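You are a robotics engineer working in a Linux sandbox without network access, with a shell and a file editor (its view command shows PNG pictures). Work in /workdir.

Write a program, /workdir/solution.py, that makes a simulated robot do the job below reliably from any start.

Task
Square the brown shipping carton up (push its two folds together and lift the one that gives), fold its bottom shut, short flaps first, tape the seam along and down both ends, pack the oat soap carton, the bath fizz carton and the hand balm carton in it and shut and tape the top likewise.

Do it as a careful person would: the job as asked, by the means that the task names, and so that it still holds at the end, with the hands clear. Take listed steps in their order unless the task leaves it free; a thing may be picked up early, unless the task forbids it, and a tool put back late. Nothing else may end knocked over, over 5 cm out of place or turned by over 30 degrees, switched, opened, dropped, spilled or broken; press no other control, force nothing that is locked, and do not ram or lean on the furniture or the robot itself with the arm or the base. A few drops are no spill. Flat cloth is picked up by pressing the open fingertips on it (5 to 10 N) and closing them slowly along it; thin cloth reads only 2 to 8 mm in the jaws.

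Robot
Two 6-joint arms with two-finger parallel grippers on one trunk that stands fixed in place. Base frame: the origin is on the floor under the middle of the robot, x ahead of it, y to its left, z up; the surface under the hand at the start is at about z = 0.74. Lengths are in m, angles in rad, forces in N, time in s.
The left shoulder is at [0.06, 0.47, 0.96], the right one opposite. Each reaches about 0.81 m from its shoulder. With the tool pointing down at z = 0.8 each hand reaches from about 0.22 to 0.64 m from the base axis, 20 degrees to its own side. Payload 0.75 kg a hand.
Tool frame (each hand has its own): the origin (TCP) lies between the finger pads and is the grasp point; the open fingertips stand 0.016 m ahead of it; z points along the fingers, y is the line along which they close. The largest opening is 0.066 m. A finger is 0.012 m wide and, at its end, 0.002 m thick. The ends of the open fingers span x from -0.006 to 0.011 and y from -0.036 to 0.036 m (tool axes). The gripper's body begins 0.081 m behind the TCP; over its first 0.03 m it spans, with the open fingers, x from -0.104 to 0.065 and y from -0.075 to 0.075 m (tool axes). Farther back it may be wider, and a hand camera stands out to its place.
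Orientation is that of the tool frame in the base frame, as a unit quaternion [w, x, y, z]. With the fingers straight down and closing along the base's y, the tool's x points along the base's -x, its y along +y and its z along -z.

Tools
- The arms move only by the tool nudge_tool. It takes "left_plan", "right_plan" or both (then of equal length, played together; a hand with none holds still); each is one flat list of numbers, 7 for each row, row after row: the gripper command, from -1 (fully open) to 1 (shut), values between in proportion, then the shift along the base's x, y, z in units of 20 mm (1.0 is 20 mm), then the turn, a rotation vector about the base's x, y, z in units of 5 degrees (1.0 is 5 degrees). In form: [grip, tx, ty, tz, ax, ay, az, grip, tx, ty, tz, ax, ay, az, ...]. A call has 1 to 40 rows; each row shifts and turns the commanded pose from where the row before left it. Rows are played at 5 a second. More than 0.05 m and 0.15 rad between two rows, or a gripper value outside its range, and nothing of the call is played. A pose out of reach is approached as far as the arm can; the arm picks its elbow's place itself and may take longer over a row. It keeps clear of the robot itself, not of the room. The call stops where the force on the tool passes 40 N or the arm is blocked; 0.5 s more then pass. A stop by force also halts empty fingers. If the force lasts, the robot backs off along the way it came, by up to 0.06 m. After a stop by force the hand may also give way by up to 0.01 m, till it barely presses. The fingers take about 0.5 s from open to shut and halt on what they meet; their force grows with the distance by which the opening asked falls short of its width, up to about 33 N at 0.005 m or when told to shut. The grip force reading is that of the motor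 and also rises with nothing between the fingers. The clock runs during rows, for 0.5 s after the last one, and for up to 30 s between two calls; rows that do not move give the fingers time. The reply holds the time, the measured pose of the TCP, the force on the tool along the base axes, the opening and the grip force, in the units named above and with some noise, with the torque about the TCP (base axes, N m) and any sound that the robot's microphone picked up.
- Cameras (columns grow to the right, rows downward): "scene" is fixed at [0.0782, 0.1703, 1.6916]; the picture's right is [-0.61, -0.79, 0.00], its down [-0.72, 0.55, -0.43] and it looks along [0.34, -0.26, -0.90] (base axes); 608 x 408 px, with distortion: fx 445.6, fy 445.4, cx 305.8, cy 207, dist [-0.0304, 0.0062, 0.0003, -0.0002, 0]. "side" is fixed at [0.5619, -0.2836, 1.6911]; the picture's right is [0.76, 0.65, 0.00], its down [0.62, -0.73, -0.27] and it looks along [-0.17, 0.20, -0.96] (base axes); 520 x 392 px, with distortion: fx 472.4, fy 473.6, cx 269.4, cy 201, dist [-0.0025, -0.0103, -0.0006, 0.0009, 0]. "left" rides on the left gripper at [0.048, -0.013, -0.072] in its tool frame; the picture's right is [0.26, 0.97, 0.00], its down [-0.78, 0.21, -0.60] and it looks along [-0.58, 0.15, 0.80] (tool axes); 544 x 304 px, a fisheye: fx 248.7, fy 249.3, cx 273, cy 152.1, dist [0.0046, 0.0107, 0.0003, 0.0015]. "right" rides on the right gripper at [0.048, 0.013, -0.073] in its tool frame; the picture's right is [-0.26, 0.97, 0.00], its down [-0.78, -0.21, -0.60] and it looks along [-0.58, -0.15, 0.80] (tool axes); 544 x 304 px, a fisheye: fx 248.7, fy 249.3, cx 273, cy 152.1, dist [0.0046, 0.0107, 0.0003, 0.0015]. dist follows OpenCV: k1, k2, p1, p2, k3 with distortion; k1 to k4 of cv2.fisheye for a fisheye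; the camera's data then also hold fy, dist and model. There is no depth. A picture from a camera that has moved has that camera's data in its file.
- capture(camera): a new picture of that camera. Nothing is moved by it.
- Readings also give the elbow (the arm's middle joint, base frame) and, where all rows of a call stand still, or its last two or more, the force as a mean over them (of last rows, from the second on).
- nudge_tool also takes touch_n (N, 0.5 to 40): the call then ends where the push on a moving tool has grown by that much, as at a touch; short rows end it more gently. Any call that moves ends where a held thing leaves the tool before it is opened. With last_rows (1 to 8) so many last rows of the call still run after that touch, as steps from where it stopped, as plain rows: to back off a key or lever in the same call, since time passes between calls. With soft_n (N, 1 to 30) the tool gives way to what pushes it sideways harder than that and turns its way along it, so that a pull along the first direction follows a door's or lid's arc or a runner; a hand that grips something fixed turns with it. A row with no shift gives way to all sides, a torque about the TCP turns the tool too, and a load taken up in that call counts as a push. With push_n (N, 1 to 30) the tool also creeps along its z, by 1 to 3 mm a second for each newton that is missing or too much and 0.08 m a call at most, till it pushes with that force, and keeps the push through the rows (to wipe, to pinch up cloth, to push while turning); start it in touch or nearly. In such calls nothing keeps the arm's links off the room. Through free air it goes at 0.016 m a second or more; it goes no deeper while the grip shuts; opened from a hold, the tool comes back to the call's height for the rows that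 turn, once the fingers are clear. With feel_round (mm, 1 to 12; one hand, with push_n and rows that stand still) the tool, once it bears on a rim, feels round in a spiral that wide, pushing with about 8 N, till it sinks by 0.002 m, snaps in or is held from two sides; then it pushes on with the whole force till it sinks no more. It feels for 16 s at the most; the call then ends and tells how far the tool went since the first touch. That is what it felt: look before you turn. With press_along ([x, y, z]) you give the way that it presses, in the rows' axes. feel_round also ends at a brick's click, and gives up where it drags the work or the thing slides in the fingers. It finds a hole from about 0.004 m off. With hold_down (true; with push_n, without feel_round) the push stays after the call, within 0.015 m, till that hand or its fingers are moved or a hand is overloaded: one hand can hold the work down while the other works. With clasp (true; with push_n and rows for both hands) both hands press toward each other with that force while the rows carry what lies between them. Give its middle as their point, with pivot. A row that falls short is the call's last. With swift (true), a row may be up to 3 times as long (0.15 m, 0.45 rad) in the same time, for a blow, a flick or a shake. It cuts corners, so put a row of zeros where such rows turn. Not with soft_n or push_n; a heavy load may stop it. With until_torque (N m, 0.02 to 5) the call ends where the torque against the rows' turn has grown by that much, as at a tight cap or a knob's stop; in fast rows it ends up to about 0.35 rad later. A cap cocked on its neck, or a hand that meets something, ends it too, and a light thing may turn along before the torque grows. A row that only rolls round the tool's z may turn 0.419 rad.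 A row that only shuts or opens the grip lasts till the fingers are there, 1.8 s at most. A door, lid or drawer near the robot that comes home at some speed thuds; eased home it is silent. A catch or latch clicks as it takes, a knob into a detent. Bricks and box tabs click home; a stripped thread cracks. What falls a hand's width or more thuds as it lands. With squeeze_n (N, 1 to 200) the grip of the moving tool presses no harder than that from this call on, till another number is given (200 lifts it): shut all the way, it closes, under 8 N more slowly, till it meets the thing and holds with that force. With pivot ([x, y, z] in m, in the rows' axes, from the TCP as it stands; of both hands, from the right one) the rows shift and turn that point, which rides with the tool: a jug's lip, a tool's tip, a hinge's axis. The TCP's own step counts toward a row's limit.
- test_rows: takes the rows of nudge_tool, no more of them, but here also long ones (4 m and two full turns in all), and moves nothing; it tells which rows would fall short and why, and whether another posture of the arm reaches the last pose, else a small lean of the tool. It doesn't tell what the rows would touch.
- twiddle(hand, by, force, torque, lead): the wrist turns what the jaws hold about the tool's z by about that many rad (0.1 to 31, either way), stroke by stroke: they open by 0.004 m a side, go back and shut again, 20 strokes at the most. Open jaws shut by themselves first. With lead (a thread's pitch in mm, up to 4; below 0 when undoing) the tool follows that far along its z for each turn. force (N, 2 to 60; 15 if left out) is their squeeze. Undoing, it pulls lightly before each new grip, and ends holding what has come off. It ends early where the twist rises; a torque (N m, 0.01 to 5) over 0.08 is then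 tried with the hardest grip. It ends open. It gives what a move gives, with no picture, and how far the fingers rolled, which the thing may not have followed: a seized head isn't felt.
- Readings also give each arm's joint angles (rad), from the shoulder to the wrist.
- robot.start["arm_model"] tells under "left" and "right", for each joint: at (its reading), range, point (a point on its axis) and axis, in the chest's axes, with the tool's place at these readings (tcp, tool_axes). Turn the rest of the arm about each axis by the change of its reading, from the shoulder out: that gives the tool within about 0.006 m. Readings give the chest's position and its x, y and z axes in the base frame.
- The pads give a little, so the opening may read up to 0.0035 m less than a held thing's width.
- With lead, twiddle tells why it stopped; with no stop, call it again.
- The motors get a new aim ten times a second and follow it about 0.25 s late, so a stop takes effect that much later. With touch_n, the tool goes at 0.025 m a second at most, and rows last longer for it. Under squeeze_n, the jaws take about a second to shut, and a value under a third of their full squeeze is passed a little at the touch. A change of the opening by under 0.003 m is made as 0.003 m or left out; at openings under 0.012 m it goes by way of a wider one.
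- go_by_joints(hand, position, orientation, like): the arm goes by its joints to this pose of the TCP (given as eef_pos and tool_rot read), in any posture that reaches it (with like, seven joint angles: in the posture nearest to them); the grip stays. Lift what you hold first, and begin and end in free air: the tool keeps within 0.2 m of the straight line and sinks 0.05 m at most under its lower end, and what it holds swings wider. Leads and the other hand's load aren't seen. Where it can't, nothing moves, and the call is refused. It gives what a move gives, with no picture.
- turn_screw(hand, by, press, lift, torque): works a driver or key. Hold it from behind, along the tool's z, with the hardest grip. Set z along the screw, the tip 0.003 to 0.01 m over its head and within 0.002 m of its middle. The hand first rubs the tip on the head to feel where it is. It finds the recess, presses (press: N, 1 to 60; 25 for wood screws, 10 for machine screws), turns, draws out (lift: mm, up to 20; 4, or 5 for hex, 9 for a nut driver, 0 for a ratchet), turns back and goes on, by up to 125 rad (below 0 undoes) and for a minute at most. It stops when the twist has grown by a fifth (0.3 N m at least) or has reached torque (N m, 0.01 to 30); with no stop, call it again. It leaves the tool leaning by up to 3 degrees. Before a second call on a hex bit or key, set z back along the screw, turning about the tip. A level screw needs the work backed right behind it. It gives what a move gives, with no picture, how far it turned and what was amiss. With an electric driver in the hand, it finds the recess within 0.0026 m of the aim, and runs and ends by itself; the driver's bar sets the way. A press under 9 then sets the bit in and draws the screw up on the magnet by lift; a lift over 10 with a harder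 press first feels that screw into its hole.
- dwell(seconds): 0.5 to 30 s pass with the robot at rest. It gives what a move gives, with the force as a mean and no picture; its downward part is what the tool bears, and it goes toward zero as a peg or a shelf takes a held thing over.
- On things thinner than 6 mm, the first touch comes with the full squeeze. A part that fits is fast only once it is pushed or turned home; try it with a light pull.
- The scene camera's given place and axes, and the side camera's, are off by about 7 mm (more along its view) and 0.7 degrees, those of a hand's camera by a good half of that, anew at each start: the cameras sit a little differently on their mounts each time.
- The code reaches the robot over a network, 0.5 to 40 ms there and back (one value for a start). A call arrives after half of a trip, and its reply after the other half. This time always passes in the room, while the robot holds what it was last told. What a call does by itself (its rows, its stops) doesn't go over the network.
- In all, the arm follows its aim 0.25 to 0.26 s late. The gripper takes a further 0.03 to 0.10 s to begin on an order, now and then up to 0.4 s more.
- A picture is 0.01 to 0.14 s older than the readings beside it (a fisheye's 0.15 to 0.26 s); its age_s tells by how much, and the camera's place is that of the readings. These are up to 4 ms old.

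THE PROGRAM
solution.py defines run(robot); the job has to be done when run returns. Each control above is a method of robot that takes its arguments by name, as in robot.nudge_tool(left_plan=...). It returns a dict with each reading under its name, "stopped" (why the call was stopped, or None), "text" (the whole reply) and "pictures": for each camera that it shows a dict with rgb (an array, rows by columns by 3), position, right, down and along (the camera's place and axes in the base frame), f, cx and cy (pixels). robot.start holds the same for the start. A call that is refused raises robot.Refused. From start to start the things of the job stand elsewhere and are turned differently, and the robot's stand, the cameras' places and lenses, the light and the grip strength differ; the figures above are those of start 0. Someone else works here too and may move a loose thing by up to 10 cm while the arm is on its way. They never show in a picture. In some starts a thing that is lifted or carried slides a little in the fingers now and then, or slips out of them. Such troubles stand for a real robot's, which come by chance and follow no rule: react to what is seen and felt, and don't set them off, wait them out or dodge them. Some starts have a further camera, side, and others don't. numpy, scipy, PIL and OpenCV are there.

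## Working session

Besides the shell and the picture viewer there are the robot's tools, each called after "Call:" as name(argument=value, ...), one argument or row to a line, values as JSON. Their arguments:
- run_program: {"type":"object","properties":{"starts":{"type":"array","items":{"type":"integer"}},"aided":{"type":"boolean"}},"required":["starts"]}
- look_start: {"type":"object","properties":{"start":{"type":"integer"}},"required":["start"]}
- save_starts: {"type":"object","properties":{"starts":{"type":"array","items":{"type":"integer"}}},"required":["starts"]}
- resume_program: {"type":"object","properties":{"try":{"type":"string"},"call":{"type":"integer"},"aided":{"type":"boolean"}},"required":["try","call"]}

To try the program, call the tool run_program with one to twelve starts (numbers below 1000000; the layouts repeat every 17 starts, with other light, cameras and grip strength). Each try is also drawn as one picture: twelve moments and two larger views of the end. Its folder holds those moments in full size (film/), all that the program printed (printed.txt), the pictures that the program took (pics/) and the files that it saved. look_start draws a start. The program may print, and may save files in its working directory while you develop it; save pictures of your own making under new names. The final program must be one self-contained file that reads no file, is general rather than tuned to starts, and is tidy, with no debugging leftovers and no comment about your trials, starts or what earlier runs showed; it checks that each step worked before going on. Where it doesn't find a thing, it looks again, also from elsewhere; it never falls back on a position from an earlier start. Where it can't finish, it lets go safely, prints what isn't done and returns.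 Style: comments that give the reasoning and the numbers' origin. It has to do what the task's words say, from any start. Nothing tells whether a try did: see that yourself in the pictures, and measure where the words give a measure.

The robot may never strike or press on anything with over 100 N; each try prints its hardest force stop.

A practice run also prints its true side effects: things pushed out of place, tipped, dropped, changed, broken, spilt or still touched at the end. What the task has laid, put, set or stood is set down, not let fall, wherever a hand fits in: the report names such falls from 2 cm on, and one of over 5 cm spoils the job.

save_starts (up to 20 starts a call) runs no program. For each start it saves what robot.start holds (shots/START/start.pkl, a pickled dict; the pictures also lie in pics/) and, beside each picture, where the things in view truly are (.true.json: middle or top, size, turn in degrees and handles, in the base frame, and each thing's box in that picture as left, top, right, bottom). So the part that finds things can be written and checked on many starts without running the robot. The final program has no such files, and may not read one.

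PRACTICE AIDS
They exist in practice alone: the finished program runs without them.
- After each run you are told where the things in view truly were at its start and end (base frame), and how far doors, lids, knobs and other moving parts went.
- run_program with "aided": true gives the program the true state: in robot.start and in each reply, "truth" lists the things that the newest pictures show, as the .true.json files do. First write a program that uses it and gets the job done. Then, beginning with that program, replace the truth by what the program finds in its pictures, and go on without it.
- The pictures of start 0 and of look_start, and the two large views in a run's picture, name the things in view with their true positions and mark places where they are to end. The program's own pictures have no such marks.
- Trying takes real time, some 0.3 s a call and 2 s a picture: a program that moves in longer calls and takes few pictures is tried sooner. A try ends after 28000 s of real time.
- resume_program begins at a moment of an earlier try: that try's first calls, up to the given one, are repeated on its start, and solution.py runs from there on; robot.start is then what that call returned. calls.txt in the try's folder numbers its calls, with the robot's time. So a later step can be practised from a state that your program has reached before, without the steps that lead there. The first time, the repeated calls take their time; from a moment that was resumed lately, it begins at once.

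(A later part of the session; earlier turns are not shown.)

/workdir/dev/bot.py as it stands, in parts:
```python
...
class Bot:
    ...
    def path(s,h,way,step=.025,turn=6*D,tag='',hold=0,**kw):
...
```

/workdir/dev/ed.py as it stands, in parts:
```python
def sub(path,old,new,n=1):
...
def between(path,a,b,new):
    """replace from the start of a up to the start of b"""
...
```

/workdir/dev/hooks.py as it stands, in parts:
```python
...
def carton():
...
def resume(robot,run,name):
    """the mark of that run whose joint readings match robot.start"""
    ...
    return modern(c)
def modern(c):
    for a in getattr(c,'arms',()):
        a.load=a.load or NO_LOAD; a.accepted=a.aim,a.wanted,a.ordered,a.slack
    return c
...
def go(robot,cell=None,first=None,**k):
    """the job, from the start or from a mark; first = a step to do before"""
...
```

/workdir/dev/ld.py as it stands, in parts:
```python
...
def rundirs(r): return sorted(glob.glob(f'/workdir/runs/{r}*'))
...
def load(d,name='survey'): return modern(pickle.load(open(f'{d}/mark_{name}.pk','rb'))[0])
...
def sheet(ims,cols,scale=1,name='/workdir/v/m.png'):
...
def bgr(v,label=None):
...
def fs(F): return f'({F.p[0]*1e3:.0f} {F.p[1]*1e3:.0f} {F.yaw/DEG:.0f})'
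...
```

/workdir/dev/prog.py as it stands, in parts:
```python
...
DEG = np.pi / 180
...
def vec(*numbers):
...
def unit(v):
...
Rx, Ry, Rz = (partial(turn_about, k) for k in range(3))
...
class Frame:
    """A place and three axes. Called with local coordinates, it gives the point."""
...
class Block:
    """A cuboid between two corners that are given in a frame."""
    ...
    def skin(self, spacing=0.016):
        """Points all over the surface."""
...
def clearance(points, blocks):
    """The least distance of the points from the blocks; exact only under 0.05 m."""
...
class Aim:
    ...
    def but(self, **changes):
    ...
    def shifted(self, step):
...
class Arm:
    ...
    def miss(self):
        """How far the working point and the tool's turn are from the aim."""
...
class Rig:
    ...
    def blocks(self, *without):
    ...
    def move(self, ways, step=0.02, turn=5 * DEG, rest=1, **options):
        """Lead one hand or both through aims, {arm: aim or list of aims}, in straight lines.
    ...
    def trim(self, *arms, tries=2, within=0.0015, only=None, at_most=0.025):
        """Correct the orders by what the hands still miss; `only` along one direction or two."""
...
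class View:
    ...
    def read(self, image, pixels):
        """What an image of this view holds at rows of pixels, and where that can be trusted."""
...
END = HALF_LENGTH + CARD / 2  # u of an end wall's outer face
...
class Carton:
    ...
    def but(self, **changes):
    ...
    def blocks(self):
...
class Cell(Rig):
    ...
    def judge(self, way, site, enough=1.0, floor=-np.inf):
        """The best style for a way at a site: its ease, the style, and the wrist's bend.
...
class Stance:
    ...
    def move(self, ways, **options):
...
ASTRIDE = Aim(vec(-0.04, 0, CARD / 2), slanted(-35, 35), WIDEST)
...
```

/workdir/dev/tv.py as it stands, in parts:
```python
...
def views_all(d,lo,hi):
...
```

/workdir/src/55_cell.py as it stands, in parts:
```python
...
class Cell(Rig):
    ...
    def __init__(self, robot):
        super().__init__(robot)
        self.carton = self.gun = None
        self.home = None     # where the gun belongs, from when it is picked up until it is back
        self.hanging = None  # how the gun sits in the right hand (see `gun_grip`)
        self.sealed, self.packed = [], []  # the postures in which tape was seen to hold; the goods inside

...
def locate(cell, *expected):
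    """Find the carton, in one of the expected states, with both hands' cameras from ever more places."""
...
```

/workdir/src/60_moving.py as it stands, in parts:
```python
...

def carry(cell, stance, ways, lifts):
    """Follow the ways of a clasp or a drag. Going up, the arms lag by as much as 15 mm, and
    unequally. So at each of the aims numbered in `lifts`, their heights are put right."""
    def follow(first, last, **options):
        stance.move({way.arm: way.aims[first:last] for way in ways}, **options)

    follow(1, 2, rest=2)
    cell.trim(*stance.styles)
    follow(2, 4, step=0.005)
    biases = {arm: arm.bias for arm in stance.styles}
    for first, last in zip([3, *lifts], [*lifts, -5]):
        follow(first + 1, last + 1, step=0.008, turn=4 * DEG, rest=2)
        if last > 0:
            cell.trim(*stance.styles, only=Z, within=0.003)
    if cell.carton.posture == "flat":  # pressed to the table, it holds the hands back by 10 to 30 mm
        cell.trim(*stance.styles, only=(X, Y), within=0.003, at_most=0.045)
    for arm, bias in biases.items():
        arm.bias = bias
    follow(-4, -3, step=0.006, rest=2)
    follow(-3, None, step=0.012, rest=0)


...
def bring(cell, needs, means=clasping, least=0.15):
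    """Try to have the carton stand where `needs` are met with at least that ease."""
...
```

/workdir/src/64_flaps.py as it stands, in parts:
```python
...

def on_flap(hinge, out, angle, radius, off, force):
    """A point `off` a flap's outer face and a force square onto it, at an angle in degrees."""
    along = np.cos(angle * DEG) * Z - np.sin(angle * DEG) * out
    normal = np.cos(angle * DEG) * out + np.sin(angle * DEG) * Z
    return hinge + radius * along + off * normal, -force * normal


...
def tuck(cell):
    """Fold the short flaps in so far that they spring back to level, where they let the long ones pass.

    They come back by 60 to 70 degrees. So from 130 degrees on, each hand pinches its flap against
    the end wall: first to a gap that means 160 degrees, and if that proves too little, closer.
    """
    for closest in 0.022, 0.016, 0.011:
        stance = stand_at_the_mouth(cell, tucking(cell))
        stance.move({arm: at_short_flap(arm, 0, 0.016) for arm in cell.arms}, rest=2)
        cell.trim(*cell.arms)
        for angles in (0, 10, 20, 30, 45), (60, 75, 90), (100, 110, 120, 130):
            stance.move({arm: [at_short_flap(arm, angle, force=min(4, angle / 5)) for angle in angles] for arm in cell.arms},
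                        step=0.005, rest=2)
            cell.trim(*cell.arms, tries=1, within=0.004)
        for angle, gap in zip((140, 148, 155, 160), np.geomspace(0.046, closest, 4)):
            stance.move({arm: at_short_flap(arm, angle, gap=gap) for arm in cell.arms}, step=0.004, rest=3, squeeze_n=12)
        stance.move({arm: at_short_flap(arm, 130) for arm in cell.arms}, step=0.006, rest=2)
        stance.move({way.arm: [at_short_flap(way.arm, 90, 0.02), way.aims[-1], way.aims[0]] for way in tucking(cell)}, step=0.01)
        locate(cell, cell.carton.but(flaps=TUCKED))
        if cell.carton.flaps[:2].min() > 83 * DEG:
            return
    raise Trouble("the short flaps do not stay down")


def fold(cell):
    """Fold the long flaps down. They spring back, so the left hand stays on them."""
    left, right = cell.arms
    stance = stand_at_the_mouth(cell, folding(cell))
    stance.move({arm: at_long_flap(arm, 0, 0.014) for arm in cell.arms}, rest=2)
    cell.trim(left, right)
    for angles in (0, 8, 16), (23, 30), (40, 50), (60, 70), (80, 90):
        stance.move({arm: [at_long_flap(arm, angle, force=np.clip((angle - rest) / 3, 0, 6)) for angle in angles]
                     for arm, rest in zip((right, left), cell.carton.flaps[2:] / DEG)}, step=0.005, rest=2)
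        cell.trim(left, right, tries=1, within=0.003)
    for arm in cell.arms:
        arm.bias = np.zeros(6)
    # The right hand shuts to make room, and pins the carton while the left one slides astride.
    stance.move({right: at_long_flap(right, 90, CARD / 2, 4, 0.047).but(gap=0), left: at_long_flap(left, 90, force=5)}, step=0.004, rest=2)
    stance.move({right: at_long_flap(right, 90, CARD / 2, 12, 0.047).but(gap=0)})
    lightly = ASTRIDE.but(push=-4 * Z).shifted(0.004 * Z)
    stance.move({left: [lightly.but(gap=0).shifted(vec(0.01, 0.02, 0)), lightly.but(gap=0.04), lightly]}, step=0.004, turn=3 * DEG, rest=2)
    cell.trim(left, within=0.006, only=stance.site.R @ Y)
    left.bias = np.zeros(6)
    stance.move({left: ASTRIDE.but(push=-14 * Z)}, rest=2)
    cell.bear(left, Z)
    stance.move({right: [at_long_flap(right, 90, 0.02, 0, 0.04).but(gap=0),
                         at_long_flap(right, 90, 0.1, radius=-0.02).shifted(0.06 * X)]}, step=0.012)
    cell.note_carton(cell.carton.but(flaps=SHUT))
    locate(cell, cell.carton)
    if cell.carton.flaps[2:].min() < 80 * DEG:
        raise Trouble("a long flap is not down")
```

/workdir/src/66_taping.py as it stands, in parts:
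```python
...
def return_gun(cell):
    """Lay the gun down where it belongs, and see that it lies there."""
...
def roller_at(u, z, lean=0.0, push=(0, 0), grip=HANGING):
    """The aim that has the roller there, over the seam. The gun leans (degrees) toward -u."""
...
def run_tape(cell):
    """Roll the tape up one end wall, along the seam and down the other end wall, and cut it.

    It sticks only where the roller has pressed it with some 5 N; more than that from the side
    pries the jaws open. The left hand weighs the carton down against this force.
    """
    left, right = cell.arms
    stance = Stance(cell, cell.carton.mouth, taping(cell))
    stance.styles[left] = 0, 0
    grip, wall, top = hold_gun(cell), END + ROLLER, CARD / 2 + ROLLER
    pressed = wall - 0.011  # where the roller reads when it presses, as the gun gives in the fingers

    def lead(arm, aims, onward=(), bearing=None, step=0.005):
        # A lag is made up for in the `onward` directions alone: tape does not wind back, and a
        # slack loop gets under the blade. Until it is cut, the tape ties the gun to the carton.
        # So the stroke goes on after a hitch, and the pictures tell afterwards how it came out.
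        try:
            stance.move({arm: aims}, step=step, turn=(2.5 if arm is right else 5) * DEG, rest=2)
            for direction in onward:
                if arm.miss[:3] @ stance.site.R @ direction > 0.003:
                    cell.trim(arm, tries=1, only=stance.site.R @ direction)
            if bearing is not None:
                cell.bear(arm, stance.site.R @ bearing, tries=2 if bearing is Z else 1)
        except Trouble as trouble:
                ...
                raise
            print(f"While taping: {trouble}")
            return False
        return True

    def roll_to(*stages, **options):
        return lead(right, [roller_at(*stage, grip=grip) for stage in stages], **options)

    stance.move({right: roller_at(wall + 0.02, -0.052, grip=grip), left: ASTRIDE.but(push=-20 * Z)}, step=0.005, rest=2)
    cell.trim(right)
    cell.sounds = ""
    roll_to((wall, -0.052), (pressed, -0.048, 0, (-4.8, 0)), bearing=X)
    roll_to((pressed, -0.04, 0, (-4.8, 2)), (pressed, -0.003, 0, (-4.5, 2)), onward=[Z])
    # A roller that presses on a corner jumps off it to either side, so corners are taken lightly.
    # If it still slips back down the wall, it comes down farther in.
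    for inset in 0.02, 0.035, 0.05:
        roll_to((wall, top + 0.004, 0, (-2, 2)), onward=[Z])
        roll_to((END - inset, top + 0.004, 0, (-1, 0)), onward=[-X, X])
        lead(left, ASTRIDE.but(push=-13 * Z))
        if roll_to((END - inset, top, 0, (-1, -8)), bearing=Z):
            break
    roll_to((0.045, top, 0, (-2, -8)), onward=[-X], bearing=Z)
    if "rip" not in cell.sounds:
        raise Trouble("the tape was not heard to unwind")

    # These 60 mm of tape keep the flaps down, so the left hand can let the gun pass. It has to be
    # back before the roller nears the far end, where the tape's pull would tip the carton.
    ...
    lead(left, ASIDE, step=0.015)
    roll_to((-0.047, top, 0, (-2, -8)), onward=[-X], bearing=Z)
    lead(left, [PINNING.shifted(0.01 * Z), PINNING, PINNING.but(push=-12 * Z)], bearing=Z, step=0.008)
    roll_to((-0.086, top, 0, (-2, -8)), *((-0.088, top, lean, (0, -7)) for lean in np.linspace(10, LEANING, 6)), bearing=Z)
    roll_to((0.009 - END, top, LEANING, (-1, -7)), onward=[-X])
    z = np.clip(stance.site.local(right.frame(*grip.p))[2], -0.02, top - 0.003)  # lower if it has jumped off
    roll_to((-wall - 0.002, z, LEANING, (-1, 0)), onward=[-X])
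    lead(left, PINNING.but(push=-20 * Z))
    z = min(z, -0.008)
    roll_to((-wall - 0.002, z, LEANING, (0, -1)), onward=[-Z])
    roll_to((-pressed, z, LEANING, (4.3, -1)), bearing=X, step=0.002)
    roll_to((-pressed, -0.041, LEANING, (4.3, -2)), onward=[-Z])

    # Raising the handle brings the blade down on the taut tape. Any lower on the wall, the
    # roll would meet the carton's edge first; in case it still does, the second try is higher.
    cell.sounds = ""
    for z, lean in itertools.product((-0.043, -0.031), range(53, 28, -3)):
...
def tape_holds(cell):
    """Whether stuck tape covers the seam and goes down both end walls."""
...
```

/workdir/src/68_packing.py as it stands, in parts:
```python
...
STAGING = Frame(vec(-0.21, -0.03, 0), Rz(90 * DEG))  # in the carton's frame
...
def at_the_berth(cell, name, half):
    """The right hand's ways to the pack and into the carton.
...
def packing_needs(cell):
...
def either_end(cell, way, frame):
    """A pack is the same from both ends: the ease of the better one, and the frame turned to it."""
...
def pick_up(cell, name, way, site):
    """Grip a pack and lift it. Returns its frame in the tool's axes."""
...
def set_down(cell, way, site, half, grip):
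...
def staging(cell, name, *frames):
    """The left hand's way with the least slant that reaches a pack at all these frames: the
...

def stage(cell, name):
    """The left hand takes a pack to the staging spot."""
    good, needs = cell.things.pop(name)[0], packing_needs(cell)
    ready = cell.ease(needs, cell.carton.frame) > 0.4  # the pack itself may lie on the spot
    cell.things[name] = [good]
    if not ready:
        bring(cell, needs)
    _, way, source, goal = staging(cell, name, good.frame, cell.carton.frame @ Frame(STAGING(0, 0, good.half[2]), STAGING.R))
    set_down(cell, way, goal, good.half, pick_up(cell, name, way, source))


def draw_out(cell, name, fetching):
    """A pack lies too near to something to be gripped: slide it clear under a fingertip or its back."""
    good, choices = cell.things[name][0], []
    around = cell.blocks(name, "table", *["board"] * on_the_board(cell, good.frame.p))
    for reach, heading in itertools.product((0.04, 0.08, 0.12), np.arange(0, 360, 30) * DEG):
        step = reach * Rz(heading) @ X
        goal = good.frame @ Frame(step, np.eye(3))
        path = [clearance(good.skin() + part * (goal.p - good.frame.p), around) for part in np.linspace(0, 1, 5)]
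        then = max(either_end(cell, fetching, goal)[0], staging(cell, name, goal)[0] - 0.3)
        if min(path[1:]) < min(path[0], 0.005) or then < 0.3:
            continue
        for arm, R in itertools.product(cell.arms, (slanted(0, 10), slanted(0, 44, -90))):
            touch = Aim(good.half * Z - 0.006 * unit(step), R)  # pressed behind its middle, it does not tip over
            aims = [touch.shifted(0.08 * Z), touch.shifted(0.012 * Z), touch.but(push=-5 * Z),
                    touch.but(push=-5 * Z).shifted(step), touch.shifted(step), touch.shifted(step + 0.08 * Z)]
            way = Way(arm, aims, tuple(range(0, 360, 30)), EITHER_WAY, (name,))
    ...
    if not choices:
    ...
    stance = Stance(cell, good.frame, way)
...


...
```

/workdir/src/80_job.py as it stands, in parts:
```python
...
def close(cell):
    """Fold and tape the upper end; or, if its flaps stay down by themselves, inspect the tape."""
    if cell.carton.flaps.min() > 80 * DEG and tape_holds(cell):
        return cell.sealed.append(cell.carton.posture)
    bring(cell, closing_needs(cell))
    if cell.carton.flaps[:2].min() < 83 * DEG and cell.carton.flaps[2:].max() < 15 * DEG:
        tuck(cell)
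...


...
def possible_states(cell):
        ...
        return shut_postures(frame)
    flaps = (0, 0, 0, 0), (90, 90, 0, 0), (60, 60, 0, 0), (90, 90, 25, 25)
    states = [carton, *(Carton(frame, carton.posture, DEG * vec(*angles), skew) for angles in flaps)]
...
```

```bash
cd /workdir; cat src/40_vision.py; sed -n 1,75p src/30_camera.py; cat dev/ed.py
```

```text
# ======================================================================================
# Finding known shapes in pictures. A shape is an array of parallelograms, four corners
# each: their borders are the edges to look for, and they hide what lies behind them.
# ======================================================================================

def plate(corner, first, second):
    return corner + np.array([0 * first, first, first + second, second])


def line(start, end):
    return np.array([start, end, end, start], float)


def cuboid(size, middle=(0, 0, 0)):
    sides = np.diag(size)
    return np.array([plate(middle - sides.sum(0) / 2 + far * sides[k], sides[k - 1], sides[k - 2])
                     for k in range(3) for far in (0, 1)])


def ring(radius, middle):
    points = middle + radius * Rz(np.linspace(0, 2 * np.pi, 25)) @ X
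    return np.array([line(a, b) for a, b in zip(points, points[1:])])


def edges_of(shape):
    return np.stack([shape, np.roll(shape, -1, 1)], 2).reshape(-1, 2, 3)


def stations(shape, spacing):
    """Evenly spaced spots on the shape's distinct edges: which edge, and how far along it."""
    edges = edges_of(shape)
    spans = length(edges[:, 1] - edges[:, 0])
    distinct = np.unique(edges.mean(1).round(4), axis=0, return_index=True)[1]
    counts = [(k, max(1, int(spans[k] / spacing))) for k in distinct if spans[k] > 0.002]
    return (np.concatenate([np.full(n, k) for k, n in counts]),
            np.concatenate([0.06 + 0.88 * (np.arange(n) + 0.5) / n for _, n in counts]))


def points_on(shape, which, part):
    start, end = np.moveaxis(edges_of(shape)[which], 1, 0)
    return start + (end - start) * part[:, None], unit(end - start)


def hidden(eye, points, shape):
    """Which points lie more than 3 mm behind one of the shape's plates."""
    corner, first, second = shape[:, 0], shape[:, 1] - shape[:, 0], shape[:, 3] - shape[:, 0]
    normal, rays = np.cross(first, second), points - eye
    part = ((corner - eye) * normal).sum(1) / (rays @ normal.T + 1e-15)
    hit = eye + part[..., None] * rays[:, None] - corner
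    behind = (part > 0) & ((1 - part) * length(rays)[:, None] > 0.003)
    for across in np.cross(second, normal), np.cross(normal, first):
        share = (hit * across).sum(2) / (length(normal) ** 2 + 1e-15)
        behind &= np.abs(share - 0.5) < 0.49
    return behind.any(1)


def edge_candidates(view, image, points, tangents, reach):
    """Look across each point's edge, `reach` pixels either way, for steps in the image.

    Returns the unit normals in the picture, the steps' offsets and weights, and which points
    could be looked at.
    """
    pixels = view.pixels(points)
    along = view.pixels(points + 0.001 * tangents) - pixels
    normals = unit(along[:, ::-1] * (1, -1) + 1e-9)
    offsets = np.arange(-reach - 1.5, reach + 1.6, 0.5)
    across = pixels[:, None] + normals[:, None] * offsets[:, None]
    strips, valid = zip(*(view.read(image, across + k * normals[:, None, ::-1] * (1, -1)) for k in (-2, 0, 2)))
    strip, valid = np.atleast_3d(np.mean(strips, 0)), np.all(valid, 0)
    steps = length(strip[:, 4:] - strip[:, :-4]) * (valid[:, 4:] & valid[:, :-4])
    before, step, after = steps[:, :-2], steps[:, 1:-1], steps[:, 2:]
    peak = (step >= before) & (step > after) & (before > 0) & (after > 0)
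    refined = offsets[3:-3] + 0.25 * peak * (before - after) / np.minimum(before - 2 * step + after, -1e-6)
    # Steps under 0.04 are grain; above 0.2 they all count much the same.
    weights = peak * np.clip((step - 0.04) / (step + 0.1), 0, 1)
    return normals, refined, weights, valid[:, len(offsets) // 2] & (length(along) > 0.15)


def fit(shape_at, guess, spread, images, reaches=(12, 8, 5, 3, 2.5), behind=()):
    """Adjust the numbers of `shape_at(*numbers)` until its edges lie on those in the images.

    `spread` is how far off each guess may be, `images` maps views to what is searched in them,
    and `behind` holds further plates that block the sight. Returns the numbers, the share of
    the visible edges that was found, and the numbers' uncertainty.
    """
    numbers, spread = np.array(guess, float), np.array(spread, float)
    for reach in reaches:
        shape = shape_at(*numbers)
        spots = stations(shape, 0.007)
        points, tangents = points_on(shape, *spots)
        nudged = np.array([points_on(shape_at(*(numbers + 0.001 * step)), *spots)[0] for step in np.diag(spread)])
        rows = []
        for view, image in images.items():
            seen = ~hidden(view.eye.p, points, np.array([*shape, *behind])) & (view.eye.local(points)[:, 2] > 0.02)
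            if seen.any():
                normals, offsets, weights, usable = edge_candidates(view, image, points[seen], tangents[seen], reach)
                J = ((view.pixels(nudged[:, seen]) - view.pixels(points[seen])) * normals).sum(2).T / 0.001
                if usable.any():
                    rows.append((J[usable], offsets[usable], weights[usable]))
        if not rows:
            return numbers, 0.0, spread
        J, offsets, weights = map(np.vstack, zip(*rows))
        change = np.zeros(len(numbers))
        for blur in np.geomspace(0.6 * reach, max(0.8, 0.2 * reach), 6):
            likely = weights * np.exp(-0.5 * ((offsets - (J @ change)[:, None]) / blur) ** 2)
            weighted = J.T / (likely.sum(1) + 0.15) / (2 * blur) ** 2
            normal = weighted * likely.sum(1) @ J + np.eye(len(numbers))
            change = np.linalg.solve(normal, weighted @ (likely * offsets).sum(1) - (numbers - guess) / spread)
        numbers = numbers + change * spread
    found = (likely.max(1) > 0.15).sum() / (len(likely) + 10)
    return numbers, found, spread * np.sqrt(np.diag(np.linalg.inv(normal)))


def tones(views):
    return {view: view.tones for view in views}


def level_grid(middle, reach, height, cell):
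    steps = np.arange(-round(reach / cell), round(reach / cell) + 1) * cell
    return np.stack(np.broadcast_arrays(middle[0] + steps[:, None], middle[1] + steps, height), -1)


def likely_places(shape, views, middle, reach, yaws, count=4):
    """The best (x, y, yaw) for a shape on the table, by trying all within `reach` of `middle`.

    The pictures are laid onto the plane of each level edge. A step there counts for the shape
    if it runs the edge's way, and against it if it runs across, so that clutter cancels.
    """
    cell = 0.003
    points, tangents = points_on(shape, *stations(shape, 0.015))
    level = np.abs(tangents[:, 2]) < 0.1
    points, tangents = points[level], tangents[level]
    span = 2 * round(reach / cell) + 1
    margin = int(length(points[:, :2]).max() / cell) + 1
    heights, layers = (points[:, 2] / 0.008).round(), {}
    for height in set(heights):
        grid = level_grid(middle, reach + margin * cell, TABLE + points[heights == height, 2].mean(), cell)
        total, seen = np.zeros(grid.shape[:2]), 1
        for view in views:
            image, valid = view.read(cv2.GaussianBlur(view.tones, (0, 0), 1), view.pixels(grid))
            valid = cv2.erode(valid.astype(np.uint8), np.ones((3, 3), np.uint8))
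            slope = np.gradient(image, axis=0) + 1j * np.gradient(image, axis=1)
            total, seen = total + valid * (slope ** 2).sum(2) / (length(slope) ** 2 + 0.04 ** 2), seen + valid
        layers[height] = gaussian_filter(total / seen, 1.2)
    scores = np.zeros((len(yaws), span, span))
    for score, yaw in zip(scores, yaws):
        cells = (points @ Rz(yaw).T / cell).round().astype(int) + margin
        turns = np.exp(-2j * (np.arctan2(tangents[:, 1], tangents[:, 0]) + yaw))
        for (i, j, _), turn, height in zip(cells, turns, heights):
            score -= (layers[height][i:i + span, j:j + span] * turn).real
    peaks = np.argwhere(scores == maximum_filter(scores, (5, 9, 9)))
    best = peaks[np.argsort(-scores[tuple(peaks.T)])[:count]]
    return [(*(middle[:2] + (peak[1:] - span // 2) * cell), yaws[peak[0]]) for peak in best]


# Each colour is a set of conditions on warmth and tint, met where they are above zero.
COLOURS = {"yellow": lambda w, t: (-0.11 - t, (w - 0.3) / 2, t + 0.43 * w + 0.12),
           "purple": lambda w, t: (t - 0.13, 0.05 - w),
           "teal": lambda w, t: ((-0.35 - w) / 2, -0.15 - t),
           "red": lambda w, t: ((t - 0.25) / 2, (w - 0.5) / 2),
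           "orange": lambda w, t: ((w - 0.75) / 2, t + 0.17)}


def painted(views, colour):
    """For each view an image that is 1 on the colour and 0 elsewhere, with the print filled in."""
    return {view: cv2.morphologyEx(np.clip(np.min(COLOURS[colour](view.warmth, view.tint), 0) / 0.12 + 0.5, 0, 1),
                                   cv2.MORPH_CLOSE, np.ones((5, 5), np.uint8)) for view in views}


def patches(images, middle, reach, height):
    """Patches of a level plane on which most views show the colour, largest first."""
    grid = level_grid(middle, reach, height, 0.004)
    votes, seen = np.zeros(grid.shape[:2]), 0.3
    for view, image in images.items():
        colour, valid = view.read(image, view.pixels(grid))
        valid = valid * unit(view.eye.p - grid)[..., 2] ** 2  # steep views tell the most
        votes, seen = votes + valid * colour, seen + valid
    count, labels = cv2.connectedComponents((votes / seen > 0.5).astype(np.uint8))
    return sorted((grid[labels == k] for k in range(1, count) if (labels == k).sum() > 25), key=len, reverse=True)
# ======================================================================================
# The hand cameras and their calibration
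# ======================================================================================

class View:
    """A picture from a hand's camera, with the readings that tell where it was taken."""

    def __init__(self, rig, arm, rest=2):
        rig.move({arm: arm.aim}, rest=rest)  # the picture is up to 0.26 s older than the readings
        picture = rig.call("capture", camera=arm.name)["pictures"][arm.name]
        self.arm, self.rgb, self.dist = arm, picture["rgb"], picture["dist"]
        self.focal, self.centre = vec(picture["f"], picture["fy"]), vec(picture["cx"], picture["cy"])
        self.angles, self.residue, self.gap = arm.angles, arm.residue, arm.gap
        self.place()
        self.develop()

    def develop(self):
        """Colours as logarithms, which shadows only shift, and a mask without the robot."""
        rgb = cv2.GaussianBlur(self.rgb.astype(np.float32), (0, 0), 0.8)
        red, green, blue = np.moveaxis(np.log(rgb + 12), -1, 0)
        # Wood, card and tape differ only in warmth; tint is whatever leads off that line.
        self.warmth = red - blue
        self.tint = red - green - 0.43 * self.warmth
        self.tones = np.dstack([(red + green + blue) / 3, 2.5 * self.warmth, 3 * self.tint])
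        grey = (np.abs(self.tint) < 0.12) & (np.abs(self.warmth) < 0.2)
        dark = (rgb.max(-1) < np.where(grey, 105, 45)).astype(np.uint8)
        robot = cv2.morphologyEx(dark, cv2.MORPH_OPEN, np.ones((5, 5), np.uint8))
        self.clear = 1 - cv2.dilate(robot, np.ones((7, 7), np.uint8))

    def place(self):
        errors = self.arm.errors
        hand, mount = self.arm.links(self.angles + errors[:6])[0], MOUNT[self.arm.name]
        self.hand = Frame(hand.p + self.residue, hand.R)
        self.eye = self.hand @ Frame(mount.p + errors[6:9], turned(errors[9:12]) @ mount.R)

    def spread(self, angle):
        """The fisheye's distortion factor at an angle off its axis."""
        return 1 + sum(k * angle ** (2 * n + 2) for n, k in enumerate(self.dist))

    def pixels(self, points):
        local = self.eye.local(points)
        out = length(local[..., :2]) + 1e-12
        angle = np.arctan2(out, local[..., 2])
        return local[..., :2] * (angle * self.spread(angle) / out)[..., None] * self.focal + self.centre

    def read(self, image, pixels):
        """What an image of this view holds at rows of pixels, and where that can be trusted."""
        x, y = np.moveaxis(pixels.astype(np.float32), -1, 0)
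        return cv2.remap(image, x, y, cv2.INTER_LINEAR), cv2.remap(self.clear, x, y, cv2.INTER_NEAREST) > 0

    def bearings(self, pixels):
        """Unit rays in the camera's own axes."""
        flat = (pixels - self.centre) / self.focal
        angle = out = length(flat) + 1e-12
        for _ in range(6):
            angle = out / self.spread(angle)
        return np.concatenate([flat * (np.sin(angle) / out)[..., None], np.cos(angle)[..., None]], -1)


def looking(arm, eye, target, roll=0.0):
    """The aim that puts a hand's camera at `eye` with `target` in view above the fingers."""
    mount = MOUNT[arm.name]
    sight = mount.R @ vec(0, -np.sin(14 * DEG), np.cos(14 * DEG))
    R = axes_from(target - eye, Rz(roll * DEG) @ -X - Z / 2) @ axes_from(sight, X).T
    return Aim(eye - R @ mount.p, R, WIDEST)


def features(views):
    """SIFT features of one camera's views, except on the fingers, which are dark in them all."""
    lit = np.percentile([v.rgb.max(-1) for v in views], 80, axis=0) > 95
    mask = cv2.erode(lit.astype(np.uint8), np.ones((9, 9), np.uint8))
    sift = cv2.SIFT_create(1500, contrastThreshold=0.015, enable_precise_upscale=True)
    found = []
    for view in views:
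        points, looks = sift.detectAndCompute(cv2.cvtColor(view.rgb, cv2.COLOR_RGB2GRAY), mask)
def sub(path,old,new,n=1):
    path='/workdir/src/'+path if not path.startswith('/') else path
    s=open(path).read(); assert s.count(old)>=1,(path,old); assert n!=1 or s.count(old)==1,(path,old,s.count(old)); open(path,'w').write(s.replace(old,new))
def between(path,a,b,new):
    """replace from the start of a up to the start of b"""
    path='/workdir/src/'+path if not path.startswith('/') else path
    s=open(path).read(); assert s.count(a)==1,(a,s.count(a)); i=s.index(a); j=s.index(b,i) if b else len(s); open(path,'w').write(s[:i]+new+s[j:])
```

```bash
cd /workdir; cat > dev/a.py <<'E'
from ed import *
sub('60_moving.py','''def carry(cell, stance, ways, lifts):''','''def catch_up(cell):
    """Make up for what two clasping hands lag on the level. How far apart they are is up to the carton."""
    line = unit(cell.right.tip - cell.left.tip)
    spread = (cell.right.miss - cell.left.miss)[:3] @ line / 2 * line
    for arm in cell.arms:
        arm.bias = arm.bias + np.r_[(arm.miss[:3] - arm.side * spread)[:2].clip(-0.015, 0.015), 0, 0, 0, 0]
    cell.move({arm: arm.aim for arm in cell.arms}, rest=2)


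def carry(cell, stance, ways, lifts):''')
sub('60_moving.py','''        cell.trim(*stance.styles, only=(X, Y), within=0.003, at_most=0.045)
''','''        cell.trim(*stance.styles, only=(X, Y), within=0.003, at_most=0.045)
    elif not lifts:  # sliding under its own weight, by 5 to 10 mm
        catch_up(cell)
''')
between('68_packing.py','def stage(cell, name):','def draw_out(','''def stage(cell, name, fetching):
    """The left hand takes a pack to the staging spot, or as near to it as suits both hands."""
    good, needs, choices = cell.things.pop(name)[0], packing_needs(cell), []
    ready = cell.ease(needs, cell.carton.frame) > 0.4  # the pack itself may lie on the spot
    cell.things[name] = [good]
    if not ready:
        bring(cell, needs)
    for scatter in np.linspace(0, 1, 150):
        x, y, yaw = scatter * cell.random.normal(size=3) * (0.04, 0.04, 25 * DEG)
        spot = cell.carton.frame @ STAGING @ Frame(vec(x, y, good.half[2]), Rz(yaw))
        ease, *choice = staging(cell, name, good.frame, spot)
        room = clearance(Block(-good.half, good.half, spot).skin(), cell.blocks(name, "table")) / 0.015
        choices.append((min(ease, room, either_end(cell, fetching, spot)[0]), *choice))
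        if choices[-1][0] > 0.3:
            break
    ease, way, source, goal = max(choices, key=lambda choice: choice[0])
    if ease > 0.05:
        set_down(cell, way, goal, good.half, pick_up(cell, name, way, source))
    else:
        draw_out(cell, name, fetching)


''')
sub('68_packing.py','        stage(cell, name)\n','        stage(cell, name, fetching)\n')
sub('64_flaps.py','cell.trim(left, within=0.006, only=stance.site.R @ Y)','cell.trim(left, tries=3, within=0.006, only=stance.site.R @ Y, at_most=0.04)  # the sliding finger drags')
sub('64_flaps.py','''        if cell.carton.flaps[:2].min() > 83 * DEG:''','''        if cell.carton.flaps[:2].min() > LEVEL:''')
sub('64_flaps.py','''def on_flap(hinge''','''LEVEL = 78 * DEG  # a flap that reads more than this is down; the pictures err by up to 10 degrees


def on_flap(hinge''')
sub('64_flaps.py','if cell.carton.flaps[2:].min() < 80 * DEG:','if cell.carton.flaps[2:].min() < LEVEL:')
sub('80_job.py','cell.carton.flaps.min() > 80 * DEG','cell.carton.flaps.min() > LEVEL')
sub('80_job.py','cell.carton.flaps[:2].min() < 83 * DEG','cell.carton.flaps[:2].min() < LEVEL')
sub('80_job.py','''    flaps = (0, 0, 0, 0), (90, 90, 0, 0), (60, 60, 0, 0), (90, 90, 25, 25)''','''    flaps = (0, 0, 0, 0), (60, 60, 0, 0), (90, 90, 0, 0), (90, 90, 25, 25), (90, 90, 53, 53)  # let go, long flaps rise to 53''')
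E
cd dev; python3 a.py; cd ..; ./build.py; cat > dev/a.py <<'E'
exec(open('/workdir/dev/ld.py').read())
d=rundirs('083_start104')[0]
cell=load(d,'515'); name='oat soap carton'
good=cell.things[name][0]
fetching, stowing = at_the_berth(cell, name, good.half)
prog.bring=lambda *a,**k:print('bring')
prog.pick_up=lambda cell,name,way,source: print('pick',fs(source))
prog.set_down=lambda cell,way,goal,*a: print('set',fs(goal),cell.judge(way,goal)[0],either_end(cell,fetching,goal)[0])
prog.draw_out=lambda *a:print('draw')
for k in range(4):
    t=time.time(); stage(cell,name,fetching); print(time.time()-t)
E
cd dev; python3 a.py; cat tv.py | head -40; cat tc.py tq.py
```

```text
bring
pick (360 36 104)
set (296 -69 -27) 0.3292075803165795 1
3.6777045726776123
bring
pick (360 36 104)
set (298 -70 -13) 0.3049298732714645 1
2.3562121391296387
bring
pick (360 36 104)
set (275 -77 -12) 0.35365608994023745 0.59639992631411
4.387864112854004
bring
pick (360 36 104)
set (279 -73 -2) 0.3986952981180547 1
2.745042324066162
"""tv.py runs: the tape seen from above after each taping, rectified"""
from ld import *
import re
def views_all(d,lo,hi):
    o=[]
    for p in sorted(glob.glob(d+'/v*.pkl')):
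        n=int(re.search(r'v(\d+)_',p.split('/')[-1])[1])
        if lo<=n<=hi: o.append(pickle.load(open(p,'rb')))
    return o
def unroll(v,M):
    s=np.arange(-.19,.19,.001); w=np.arange(-.08,.08,.001)
    u=np.clip(s,-END,END); z=CARD/2-(np.abs(s)-np.abs(u))
    P=np.stack(np.broadcast_arrays(u[None],w[::-1,None],z[None]),-1)
    im=v.read(v.rgb,v.pixels(M.world(P.reshape(-1,3))).reshape(*P.shape[:2],2))[0][...,::-1].copy()
    im[79:81,::6]=(255,0,0); return im
if __name__=='__main__':
  ims=[]
  for r in sys.argv[1:]:
    for d in rundirs(r):
        L=open(d+'/log.txt').read().split('\n')
        marks=[int(l.split()[1]) for l in L if re.match(r'MARK \d+ ',l)]
        for k,l in enumerate(L):
            if l.startswith('DID run_tape'):
                n=int(L[k+1].split()[1]); later=[m for m in marks if m>n]
                if len(later)<2: continue
                c=load(d,str(later[0])); V=views_all(d,later[0]+1,later[1])[:2]
                if len(V)<2: continue
                im=np.hstack([unroll(V[0],c.carton.mouth)[:,:190],unroll(V[1],c.carton.mouth)[:,190:]])
                cv2.putText(im,d.split('start')[1]+' '+c.carton.posture[:1]+str(n),(4,16),0,.5,(0,255,255),1); ims.append(im)
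  sheet(ims,4,1)
"""tc.py runs: both corners of every taping stroke: roller (u,z) as read, force along u or z, sounds"""
from ld import *
import re
def rows(d,k,L):
    n=int(L[k+1].split()[1]); c=load(d,str(n)); M=c.carton.mouth; out=[]; hang=c.hanging
    for l in L[k+1:]:
        if l.startswith('   grip'): hang=np.array(l.split('[')[1].strip(']').split(),float)*(1,1e-3,1e-3,1e-3)
        if l.startswith(('DID','PRINT Trouble')): break
        m=re.search(r'r\[([^\]]*)\] e\[([^\]]*)\]\[([^\]]*)\] F\[([^\]]*)\] w(\d+)(.*)',l)
        if m and re.match(r'#\d+ nu (lead|bear|roll|press)',l):
            t,e,r,F=(np.array(x.split(),float) for x in m.groups()[:4]); t=M.local(t)
            best=None
            for lean in (0,60):
                a=roller_at(0,0,lean,grip=gun_grip(*hang)); p=t-turned(r*DEG@M.R)@a.tip
                if (lean==0)==(t[0]>-.1): best=p
            out.append((best*1e3,F@M.R,''.join(w[0] for w in re.findall('rip|snap',m[6])),t*1e3))
    return n,c,out
if __name__=='__main__':
  for r in sys.argv[2:]:
    for d in rundirs(r):
        L=open(d+'/log.txt').read().split('\n')
        for k,l in enumerate(L):
            if l.startswith('DID fetch_gun'):
                n,c,o=rows(d,k,L)
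                if len(o)<12: continue
                if sys.argv[1]=='near':
                    i=next(i for i,x in enumerate(o) if x[0][0]<0); o=[x for x in o[:i+1] if x[0][2]>-30]
                else:
                    i=next(i for i,x in enumerate(o) if x[3][0]<-232); j=next((j for j in range(i,len(o)) if o[j][0][2]<-35),len(o)-1); o=o[i-1:j+1]
                print(f"{d.split('start')[1]:>3} {n:4}",' '.join(f"{p[0]:.0f},{p[2]:.0f}{'|%.0f'%F[0] if sys.argv[1]=='far' else ''}{s.upper() if 's' in s else s}" for p,F,s,_ in o))
"""tq.py run start mark: one taping stroke, in the mouth's frame (roller place estimated from tip, error, force)"""
from ld import *
import re
def stroke(d,n0,both=False):
    L=open(d+'/log.txt').read().split('\n'); c=load(d,str(n0)); M=c.carton.mouth
    k=next(k for k,l in enumerate(L) if l.startswith(f'MARK {n0} '))
    for l in L[k+1:]:
        if l.startswith(('DID','PRINT Trouble')): print(l[:150]); break
        if l.startswith('PRINT'): print(l[:150]); continue
        if not re.match(r'#\d+ nu (lead|run_tape|bear)',l): continue
        o=l.split()[0]+' '+l.split()[2].split(':')[0][:4]
        for m in re.finditer(r'([lr])\[([^\]]*)\] e\[([^\]]*)\]\[([^\]]*)\] F\[([^\]]*)\] w(\d+)',l):
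            t,e,r,F=(np.array(x.split(),float) for x in m.groups()[1:5])
            o+=f" {m[1]}{f(M.local(t)*1e3)} e{f(e@M.R)} r{f(r@M.R)} F{f(F@M.R)} w{m[6]}"
        print(o.replace('-0 ','0 ').replace('-0]','0]'),l[m.end():].strip()[:70])
if __name__=='__main__':
    for a in sys.argv[2:]:
        s,n=a.split('/'); print('==',a); stroke(rundirs(f'{sys.argv[1]}_start{s}')[0],int(n))
```

```bash
cd /workdir; cat solution.py; ls runs/084_start111 | head -30; cat > dev/a.py <<'E'
from tv import *
d=rundirs('084_start111')[0]
V=views_all(d,0,9999); print([(v.n,v.arm.name) for v in V])
sheet([bgr(v,v.n) for v in V if v.arm.name=='left'][:6],3,1)
E
cd dev; python3 a.py
```

```text
import sys; sys.path.insert(0,'/workdir/dev')
from hooks import *
def part(cell):
    n=[0]; sm=Stance.move
    def mv(s,ways,**k):
        r=sm(s,ways,**k); n[0]+=1
        View(cell,cell.left)
        if n[0]>13: raise SystemExit
        return r
    Stance.move=mv
    prog.run_tape(cell)
def run(robot):
    cell=resume(robot,'083_start111','*')
    go(robot,cell,first=part,stop=lambda what,name,cell: what!='first',patience=0,watch=['lead','bear'],goods=1)
calls.txt
film
film.png
log.txt
pics
printed.txt
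s0870.png
s0881.png
s0889.png
s0894.png
s0905.png
s0910.png
s0916.png
s0918.png
solution.py
v0861_right.pkl
v0864_left.pkl
v0868_left.pkl
v0873_left.pkl
v0876_left.pkl
v0879_left.pkl
v0884_left.pkl
v0887_left.pkl
v0892_left.pkl
v0897_left.pkl
v0900_left.pkl
v0903_left.pkl
v0908_left.pkl
v0914_left.pkl
v0921_left.pkl
[(861, 'right'), (864, 'left'), (868, 'left'), (873, 'left'), (876, 'left'), (879, 'left'), (884, 'left'), (887, 'left'), (892, 'left'), (897, 'left'), (900, 'left'), (903, 'left'), (908, 'left'), (914, 'left'), (921, 'left')]
```

View /workdir/v/m.png

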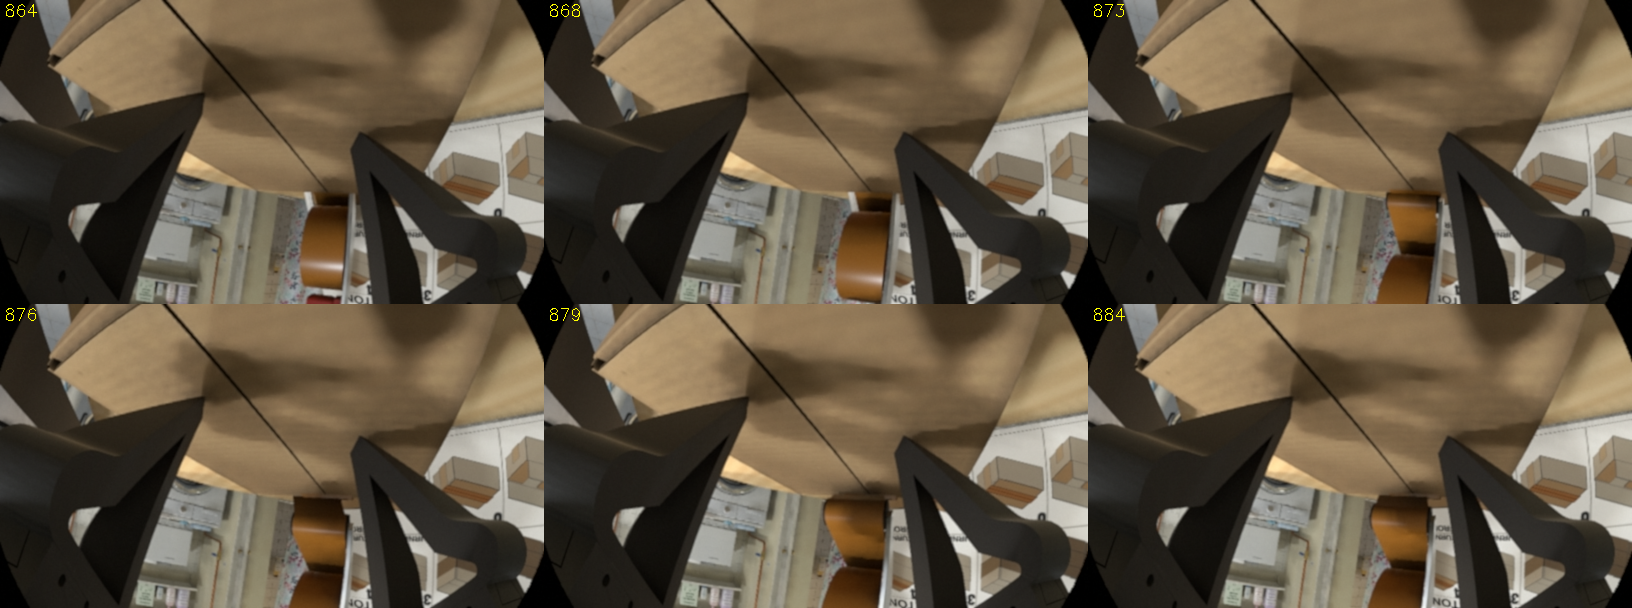

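```bash
cd /workdir; cat > dev/a.py <<'E'
from ed import *
sub('66_taping.py','''    pressed = wall - 0.011  # where the roller reads when it presses, as the gun gives in the fingers
''','''    pressed = wall - 0.011  # where the roller reads when it presses, as the gun gives in the fingers
    # Under load the gun can only swing away from its stop, toward -v. More than 15 mm beside
    # the seam the tape tears off, so each further strip is aimed a little differently.
    aside = (0.004, 0.011, 0.004, 0.016, -0.003)[cell.strips[cell.carton.posture] % 5] * Y
    cell.strips[cell.carton.posture] += 1
''')
sub('66_taping.py','''[roller_at(*stage, grip=grip) for stage in stages]''','''[roller_at(*stage, grip=grip).shifted(aside) for stage in stages]''')
sub('66_taping.py','''    stance.move({right: roller_at(wall + 0.02, -0.052, grip=grip), left: ASTRIDE.but(push=-20 * Z)}, step=0.005, rest=2)
    cell.trim(right)
    cell.sounds = ""
''','''    stance.move({right: roller_at(wall + 0.02, -0.052, grip=grip).shifted(aside), left: ASTRIDE.but(push=-20 * Z)}, step=0.005, rest=2)
    cell.trim(right)
    cell.sounds, unloaded = "", right.bias
''')
sub('66_taping.py','''        roll_to((END - inset, top + 0.004, 0, (-1, 0)), onward=[-X, X])
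''','''        right.bias = np.r_[unloaded[:2], right.bias[2:]]  # what the wall took must not carry it too far in
        roll_to((END - inset, top + 0.004, 0, (-1, 0)), onward=[-X, X])
''')
sub('66_taping.py','z = min(z, -0.008)','z = min(z, -0.002)')
sub('55_cell.py','''        self.sealed, self.packed''','''        self.strips = Counter()  # how many strips of tape were begun, by the carton's posture
        self.sealed, self.packed''')
sub('/workdir/dev/hooks.py','''def modern(c):
''','''def modern(c):
    if hasattr(c,'arms') and not hasattr(c,'strips'): c.strips=Counter()
''')
E
cd dev; python3 a.py; cd ..; ./build.py; grep -n "^MARK\|^DID\|^STEP\|PRINT" runs/083_start111/log.txt | sed -n '/closing its top/,$p' | head -20; cat > solution.py <<'E'
import sys; sys.path.insert(0,'/workdir/dev')
from hooks import *
def part(cell):
    prog.run_tape(cell); prog.return_gun(cell); locate(cell, cell.carton.but(taped=True)); print('holds',tape_holds(cell))
def run(robot):
    cell=resume(robot,'083_start','*')
    go(robot,cell,first=part,stop=lambda what,name,cell: what!='first',patience=0,goods=1)
E
head -3 runs/084_start111/log.txt; grep -c slipped runs/083_start11[157]/log.txt;  grep -A1 "^DID fetch" runs/083_start11[157]/log.txt
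```

```text
759:STEP closing its top close wall 1109s
878:PRINT Trouble while closing its top: the short flaps do not stay down
880:MARK 785 call 785
881:STEP closing its top recover wall 1295s
901:MARK 799 call 799
902:STEP closing its top close wall 1311s
935:DID fold
936:MARK 829 call 829
965:DID fetch_gun
966:MARK 855 call 855
1026:PRINT Trouble while closing its top: the tape was not heard to be cut
1028:MARK 914 call 914
1029:STEP closing its top recover wall 1630s
1040:PRINT Trouble while closing its top: the tape gun slipped out of the right hand
1042:MARK 924 call 924
1043:STEP closing its top recover wall 1648s
1073:MARK 946 call 946
1074:STEP closing its top close wall 1673s
1094:PRINT The tape does not cover the seam and both ends.
1128:DID fold
resume /workdir/runs/083_start111/mark_855.pk 0.0
STEP first part wall 1133s
#856 go go_by_joints:559 t1209 r[0.394 -0.589 0.995] e[1 0 -0][0 -0 0] F[1 -1 -6] w22 
runs/083_start111/log.txt:2
runs/083_start115/log.txt:4
runs/083_start117/log.txt:2
runs/083_start111/log.txt:DID fetch_gun
runs/083_start111/log.txt-MARK 282 call 282
--
runs/083_start111/log.txt:DID fetch_gun
runs/083_start111/log.txt-MARK 855 call 855
--
runs/083_start111/log.txt:DID fetch_gun
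runs/083_start111/log.txt-MARK 1026 call 1026
--
runs/083_start111/log.txt:DID fetch_gun
runs/083_start111/log.txt-MARK 1183 call 1183
--
runs/083_start111/log.txt:DID fetch_gun
runs/083_start111/log.txt-MARK 1356 call 1356
--
runs/083_start111/log.txt:DID fetch_gun
runs/083_start111/log.txt-MARK 1502 call 1502
--
runs/083_start115/log.txt:DID fetch_gun
runs/083_start115/log.txt-MARK 314 call 314
--
runs/083_start115/log.txt:DID fetch_gun
runs/083_start115/log.txt-MARK 476 call 476
--
runs/083_start115/log.txt:DID fetch_gun
runs/083_start115/log.txt-MARK 1015 call 1015
--
runs/083_start117/log.txt:DID fetch_gun
runs/083_start117/log.txt-MARK 310 call 310
--
runs/083_start117/log.txt:DID fetch_gun
runs/083_start117/log.txt-MARK 449 call 449
```

```bash
cd /workdir; grep -n "PRINT" runs/083_start115/log.txt runs/083_start117/log.txt | head -12; grep -n "MARK 31[04]" runs/083_start11[57]/log.txt
```

```text
runs/083_start115/log.txt:401:PRINT Trouble while closing its bottom: the tape gun slipped out of the right hand
runs/083_start115/log.txt:475:PRINT The tape does not cover the seam and both ends.
runs/083_start115/log.txt:946:PRINT Trouble while packing the hand balm carton: the hand balm carton slipped out of the left hand
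runs/083_start115/log.txt:1250:PRINT The carton is packed and taped shut.
runs/083_start117/log.txt:397:PRINT Trouble while closing its bottom: the tape gun slipped out of the right hand
runs/083_start117/log.txt:451:PRINT The tape does not cover the seam and both ends.
runs/083_start117/log.txt:836:PRINT Trouble while packing the bath fizz carton: the bath fizz carton was not where it had been seen
runs/083_start117/log.txt:1169:PRINT Trouble while closing its top: the hands have no room there
runs/083_start117/log.txt:1359:PRINT Trouble while closing its top: the hands have no room there
runs/083_start117/log.txt:1518:PRINT Trouble while closing its top: the hands have no room there
runs/083_start117/log.txt:1674:PRINT Trouble while closing its top: the hands have no room there
runs/083_start115/log.txt:346:MARK 314 call 314
runs/083_start117/log.txt:342:MARK 310 call 310
```

Call:
resume_program(
  try="083_start111",
  call=855,
  aided=true,
)

```text
start 111: the program ran to its end; ended at 1342 s after 82 calls; force stops 0; side effects: none; picture: runs/085_start111/film.png
truly, at the start (base frame, m): brown shipping carton middle [0.43, -0.189, 0.742], turned -95.0 degrees; oat soap carton middle [0.419, 0.216, 0.764], turned 149.0 degrees; brown shipping carton inside top [0.386, -0.185, 0.818], turned -95.0 degrees; bath fizz carton middle [0.364, 0.153, 0.768], turned 149.0 degrees; hand balm carton middle [0.327, 0.082, 0.765], turned 149.0 degrees; brown shipping carton left bottom flap middle [0.349, -0.146, 0.748], turned to 0.0 degrees (shut 90.0, open 0.0); brown shipping carton front bottom flap middle [0.342, -0.181, 0.742], turned to 0.0 degrees (shut 90.0, open 0.0); green work board middle [0.369, 0.152, 0.744], turned 149.0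 degrees; brown shipping carton left wall middle [0.433, -0.154, 0.748], turned to 2.0 degrees (shut 90.0, open 0.0); brown shipping carton back bottom flap middle [0.327, -0.33, 0.751], turned to 0.0 degrees (shut 90.0, open 0.0); brown shipping carton left top flap middle [0.518, -0.162, 0.748], turned to 0.0 degrees (shut 90.0, open 0.0); brown shipping carton back wall middle [0.416, -0.339, 0.751], turned to 178.0 degrees (shut 90.0, open 0.0); brown shipping carton front top flap middle [0.518, -0.198, 0.742], turned to 0.0 degrees (shut 90.0, open 0.0); brown shipping carton back top flap middle [0.504, -0.347, 0.751], turned to 0.0 degrees (shut 90.0, open 0.0); carton leaflet middle [0.692, -0.198, 0.873], turned -106.0 degrees
truly, at the end (base frame, m): brown shipping carton middle [0.433, -0.092, 0.792], turned -36.0 degrees; hand balm carton middle [0.387, -0.153, 0.8], turned -125.0 degrees; brown shipping carton left top flap middle [0.328, -0.112, 0.831], turned to 103.1 degrees (shut 90.0, open 0.0); brown shipping carton right top flap middle [0.449, -0.199, 0.831], turned to 102.3 degrees (shut 90.0, open 0.0); brown shipping carton left wall middle [0.297, -0.09, 0.792], turned to 89.6 degrees (shut 90.0, open 0.0); brown shipping carton right wall middle [0.479, -0.22, 0.792], turned to 89.6 degrees (shut 90.0, open 0.0); brown shipping carton back top flap middle [0.366, -0.187, 0.842], turned to 91.0 degrees (shut 90.0, open 0.0); brown shipping carton front top flap middle [0.41, -0.123, 0.842], turned to 91.1 degrees (shut 90.0, open 0.0); brown shipping carton back wall middle [0.344, -0.218, 0.792], turned to 90.4 degrees (shut 90.0, open 0.0); carton leaflet middle [0.692, -0.198, 0.873], turned -106.0 degrees; green work board middle [0.369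, 0.152, 0.744], turned 149.0 degrees; red tape gun middle [0.424, -0.573, 0.769], turned 1.0 degrees
truly, parts that move: brown shipping carton left bottom flap turns from 90 (shut) to 0 (open) degrees: 0 at the start, 0 to 0 on the way, 0 at the end; brown shipping carton front bottom flap turns from 90 (shut) to 0 (open) degrees: 0 at the start, 0 to 0 on the way, 0 at the end; brown shipping carton left wall turns from 90 (shut) to 0 (open) degrees: 2 at the start, 2 to 89.6 on the way, 89.6 at the end; brown shipping carton back bottom flap turns from 90 (shut) to 0 (open) degrees: 0 at the start, 0 to 90 on the way, 90 at the end; brown shipping carton left top flap turns from 90 (shut) to 0 (open) degrees: 0 at the start, 0 to 103.1 on the way, 103.1 at the end; brown shipping carton back wall turns from 90 (shut) to 0 (open) degrees: 178 at the start, 90.4 to 178 on the way, 90.4 at the end; brown shipping carton front top flap turns from 90 (shut) to 0 (open) degrees: 0 at the start, 0 to 91.1 on the way, 91.1 at the end; brown shipping carton back top flap turns from 90 (shut) to 0 (open) degrees: 0 at the start, 0 to 91.2 on the way, 91 at the end
holds True
stopped at 937
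calls 937 t 1342 wall 217
```

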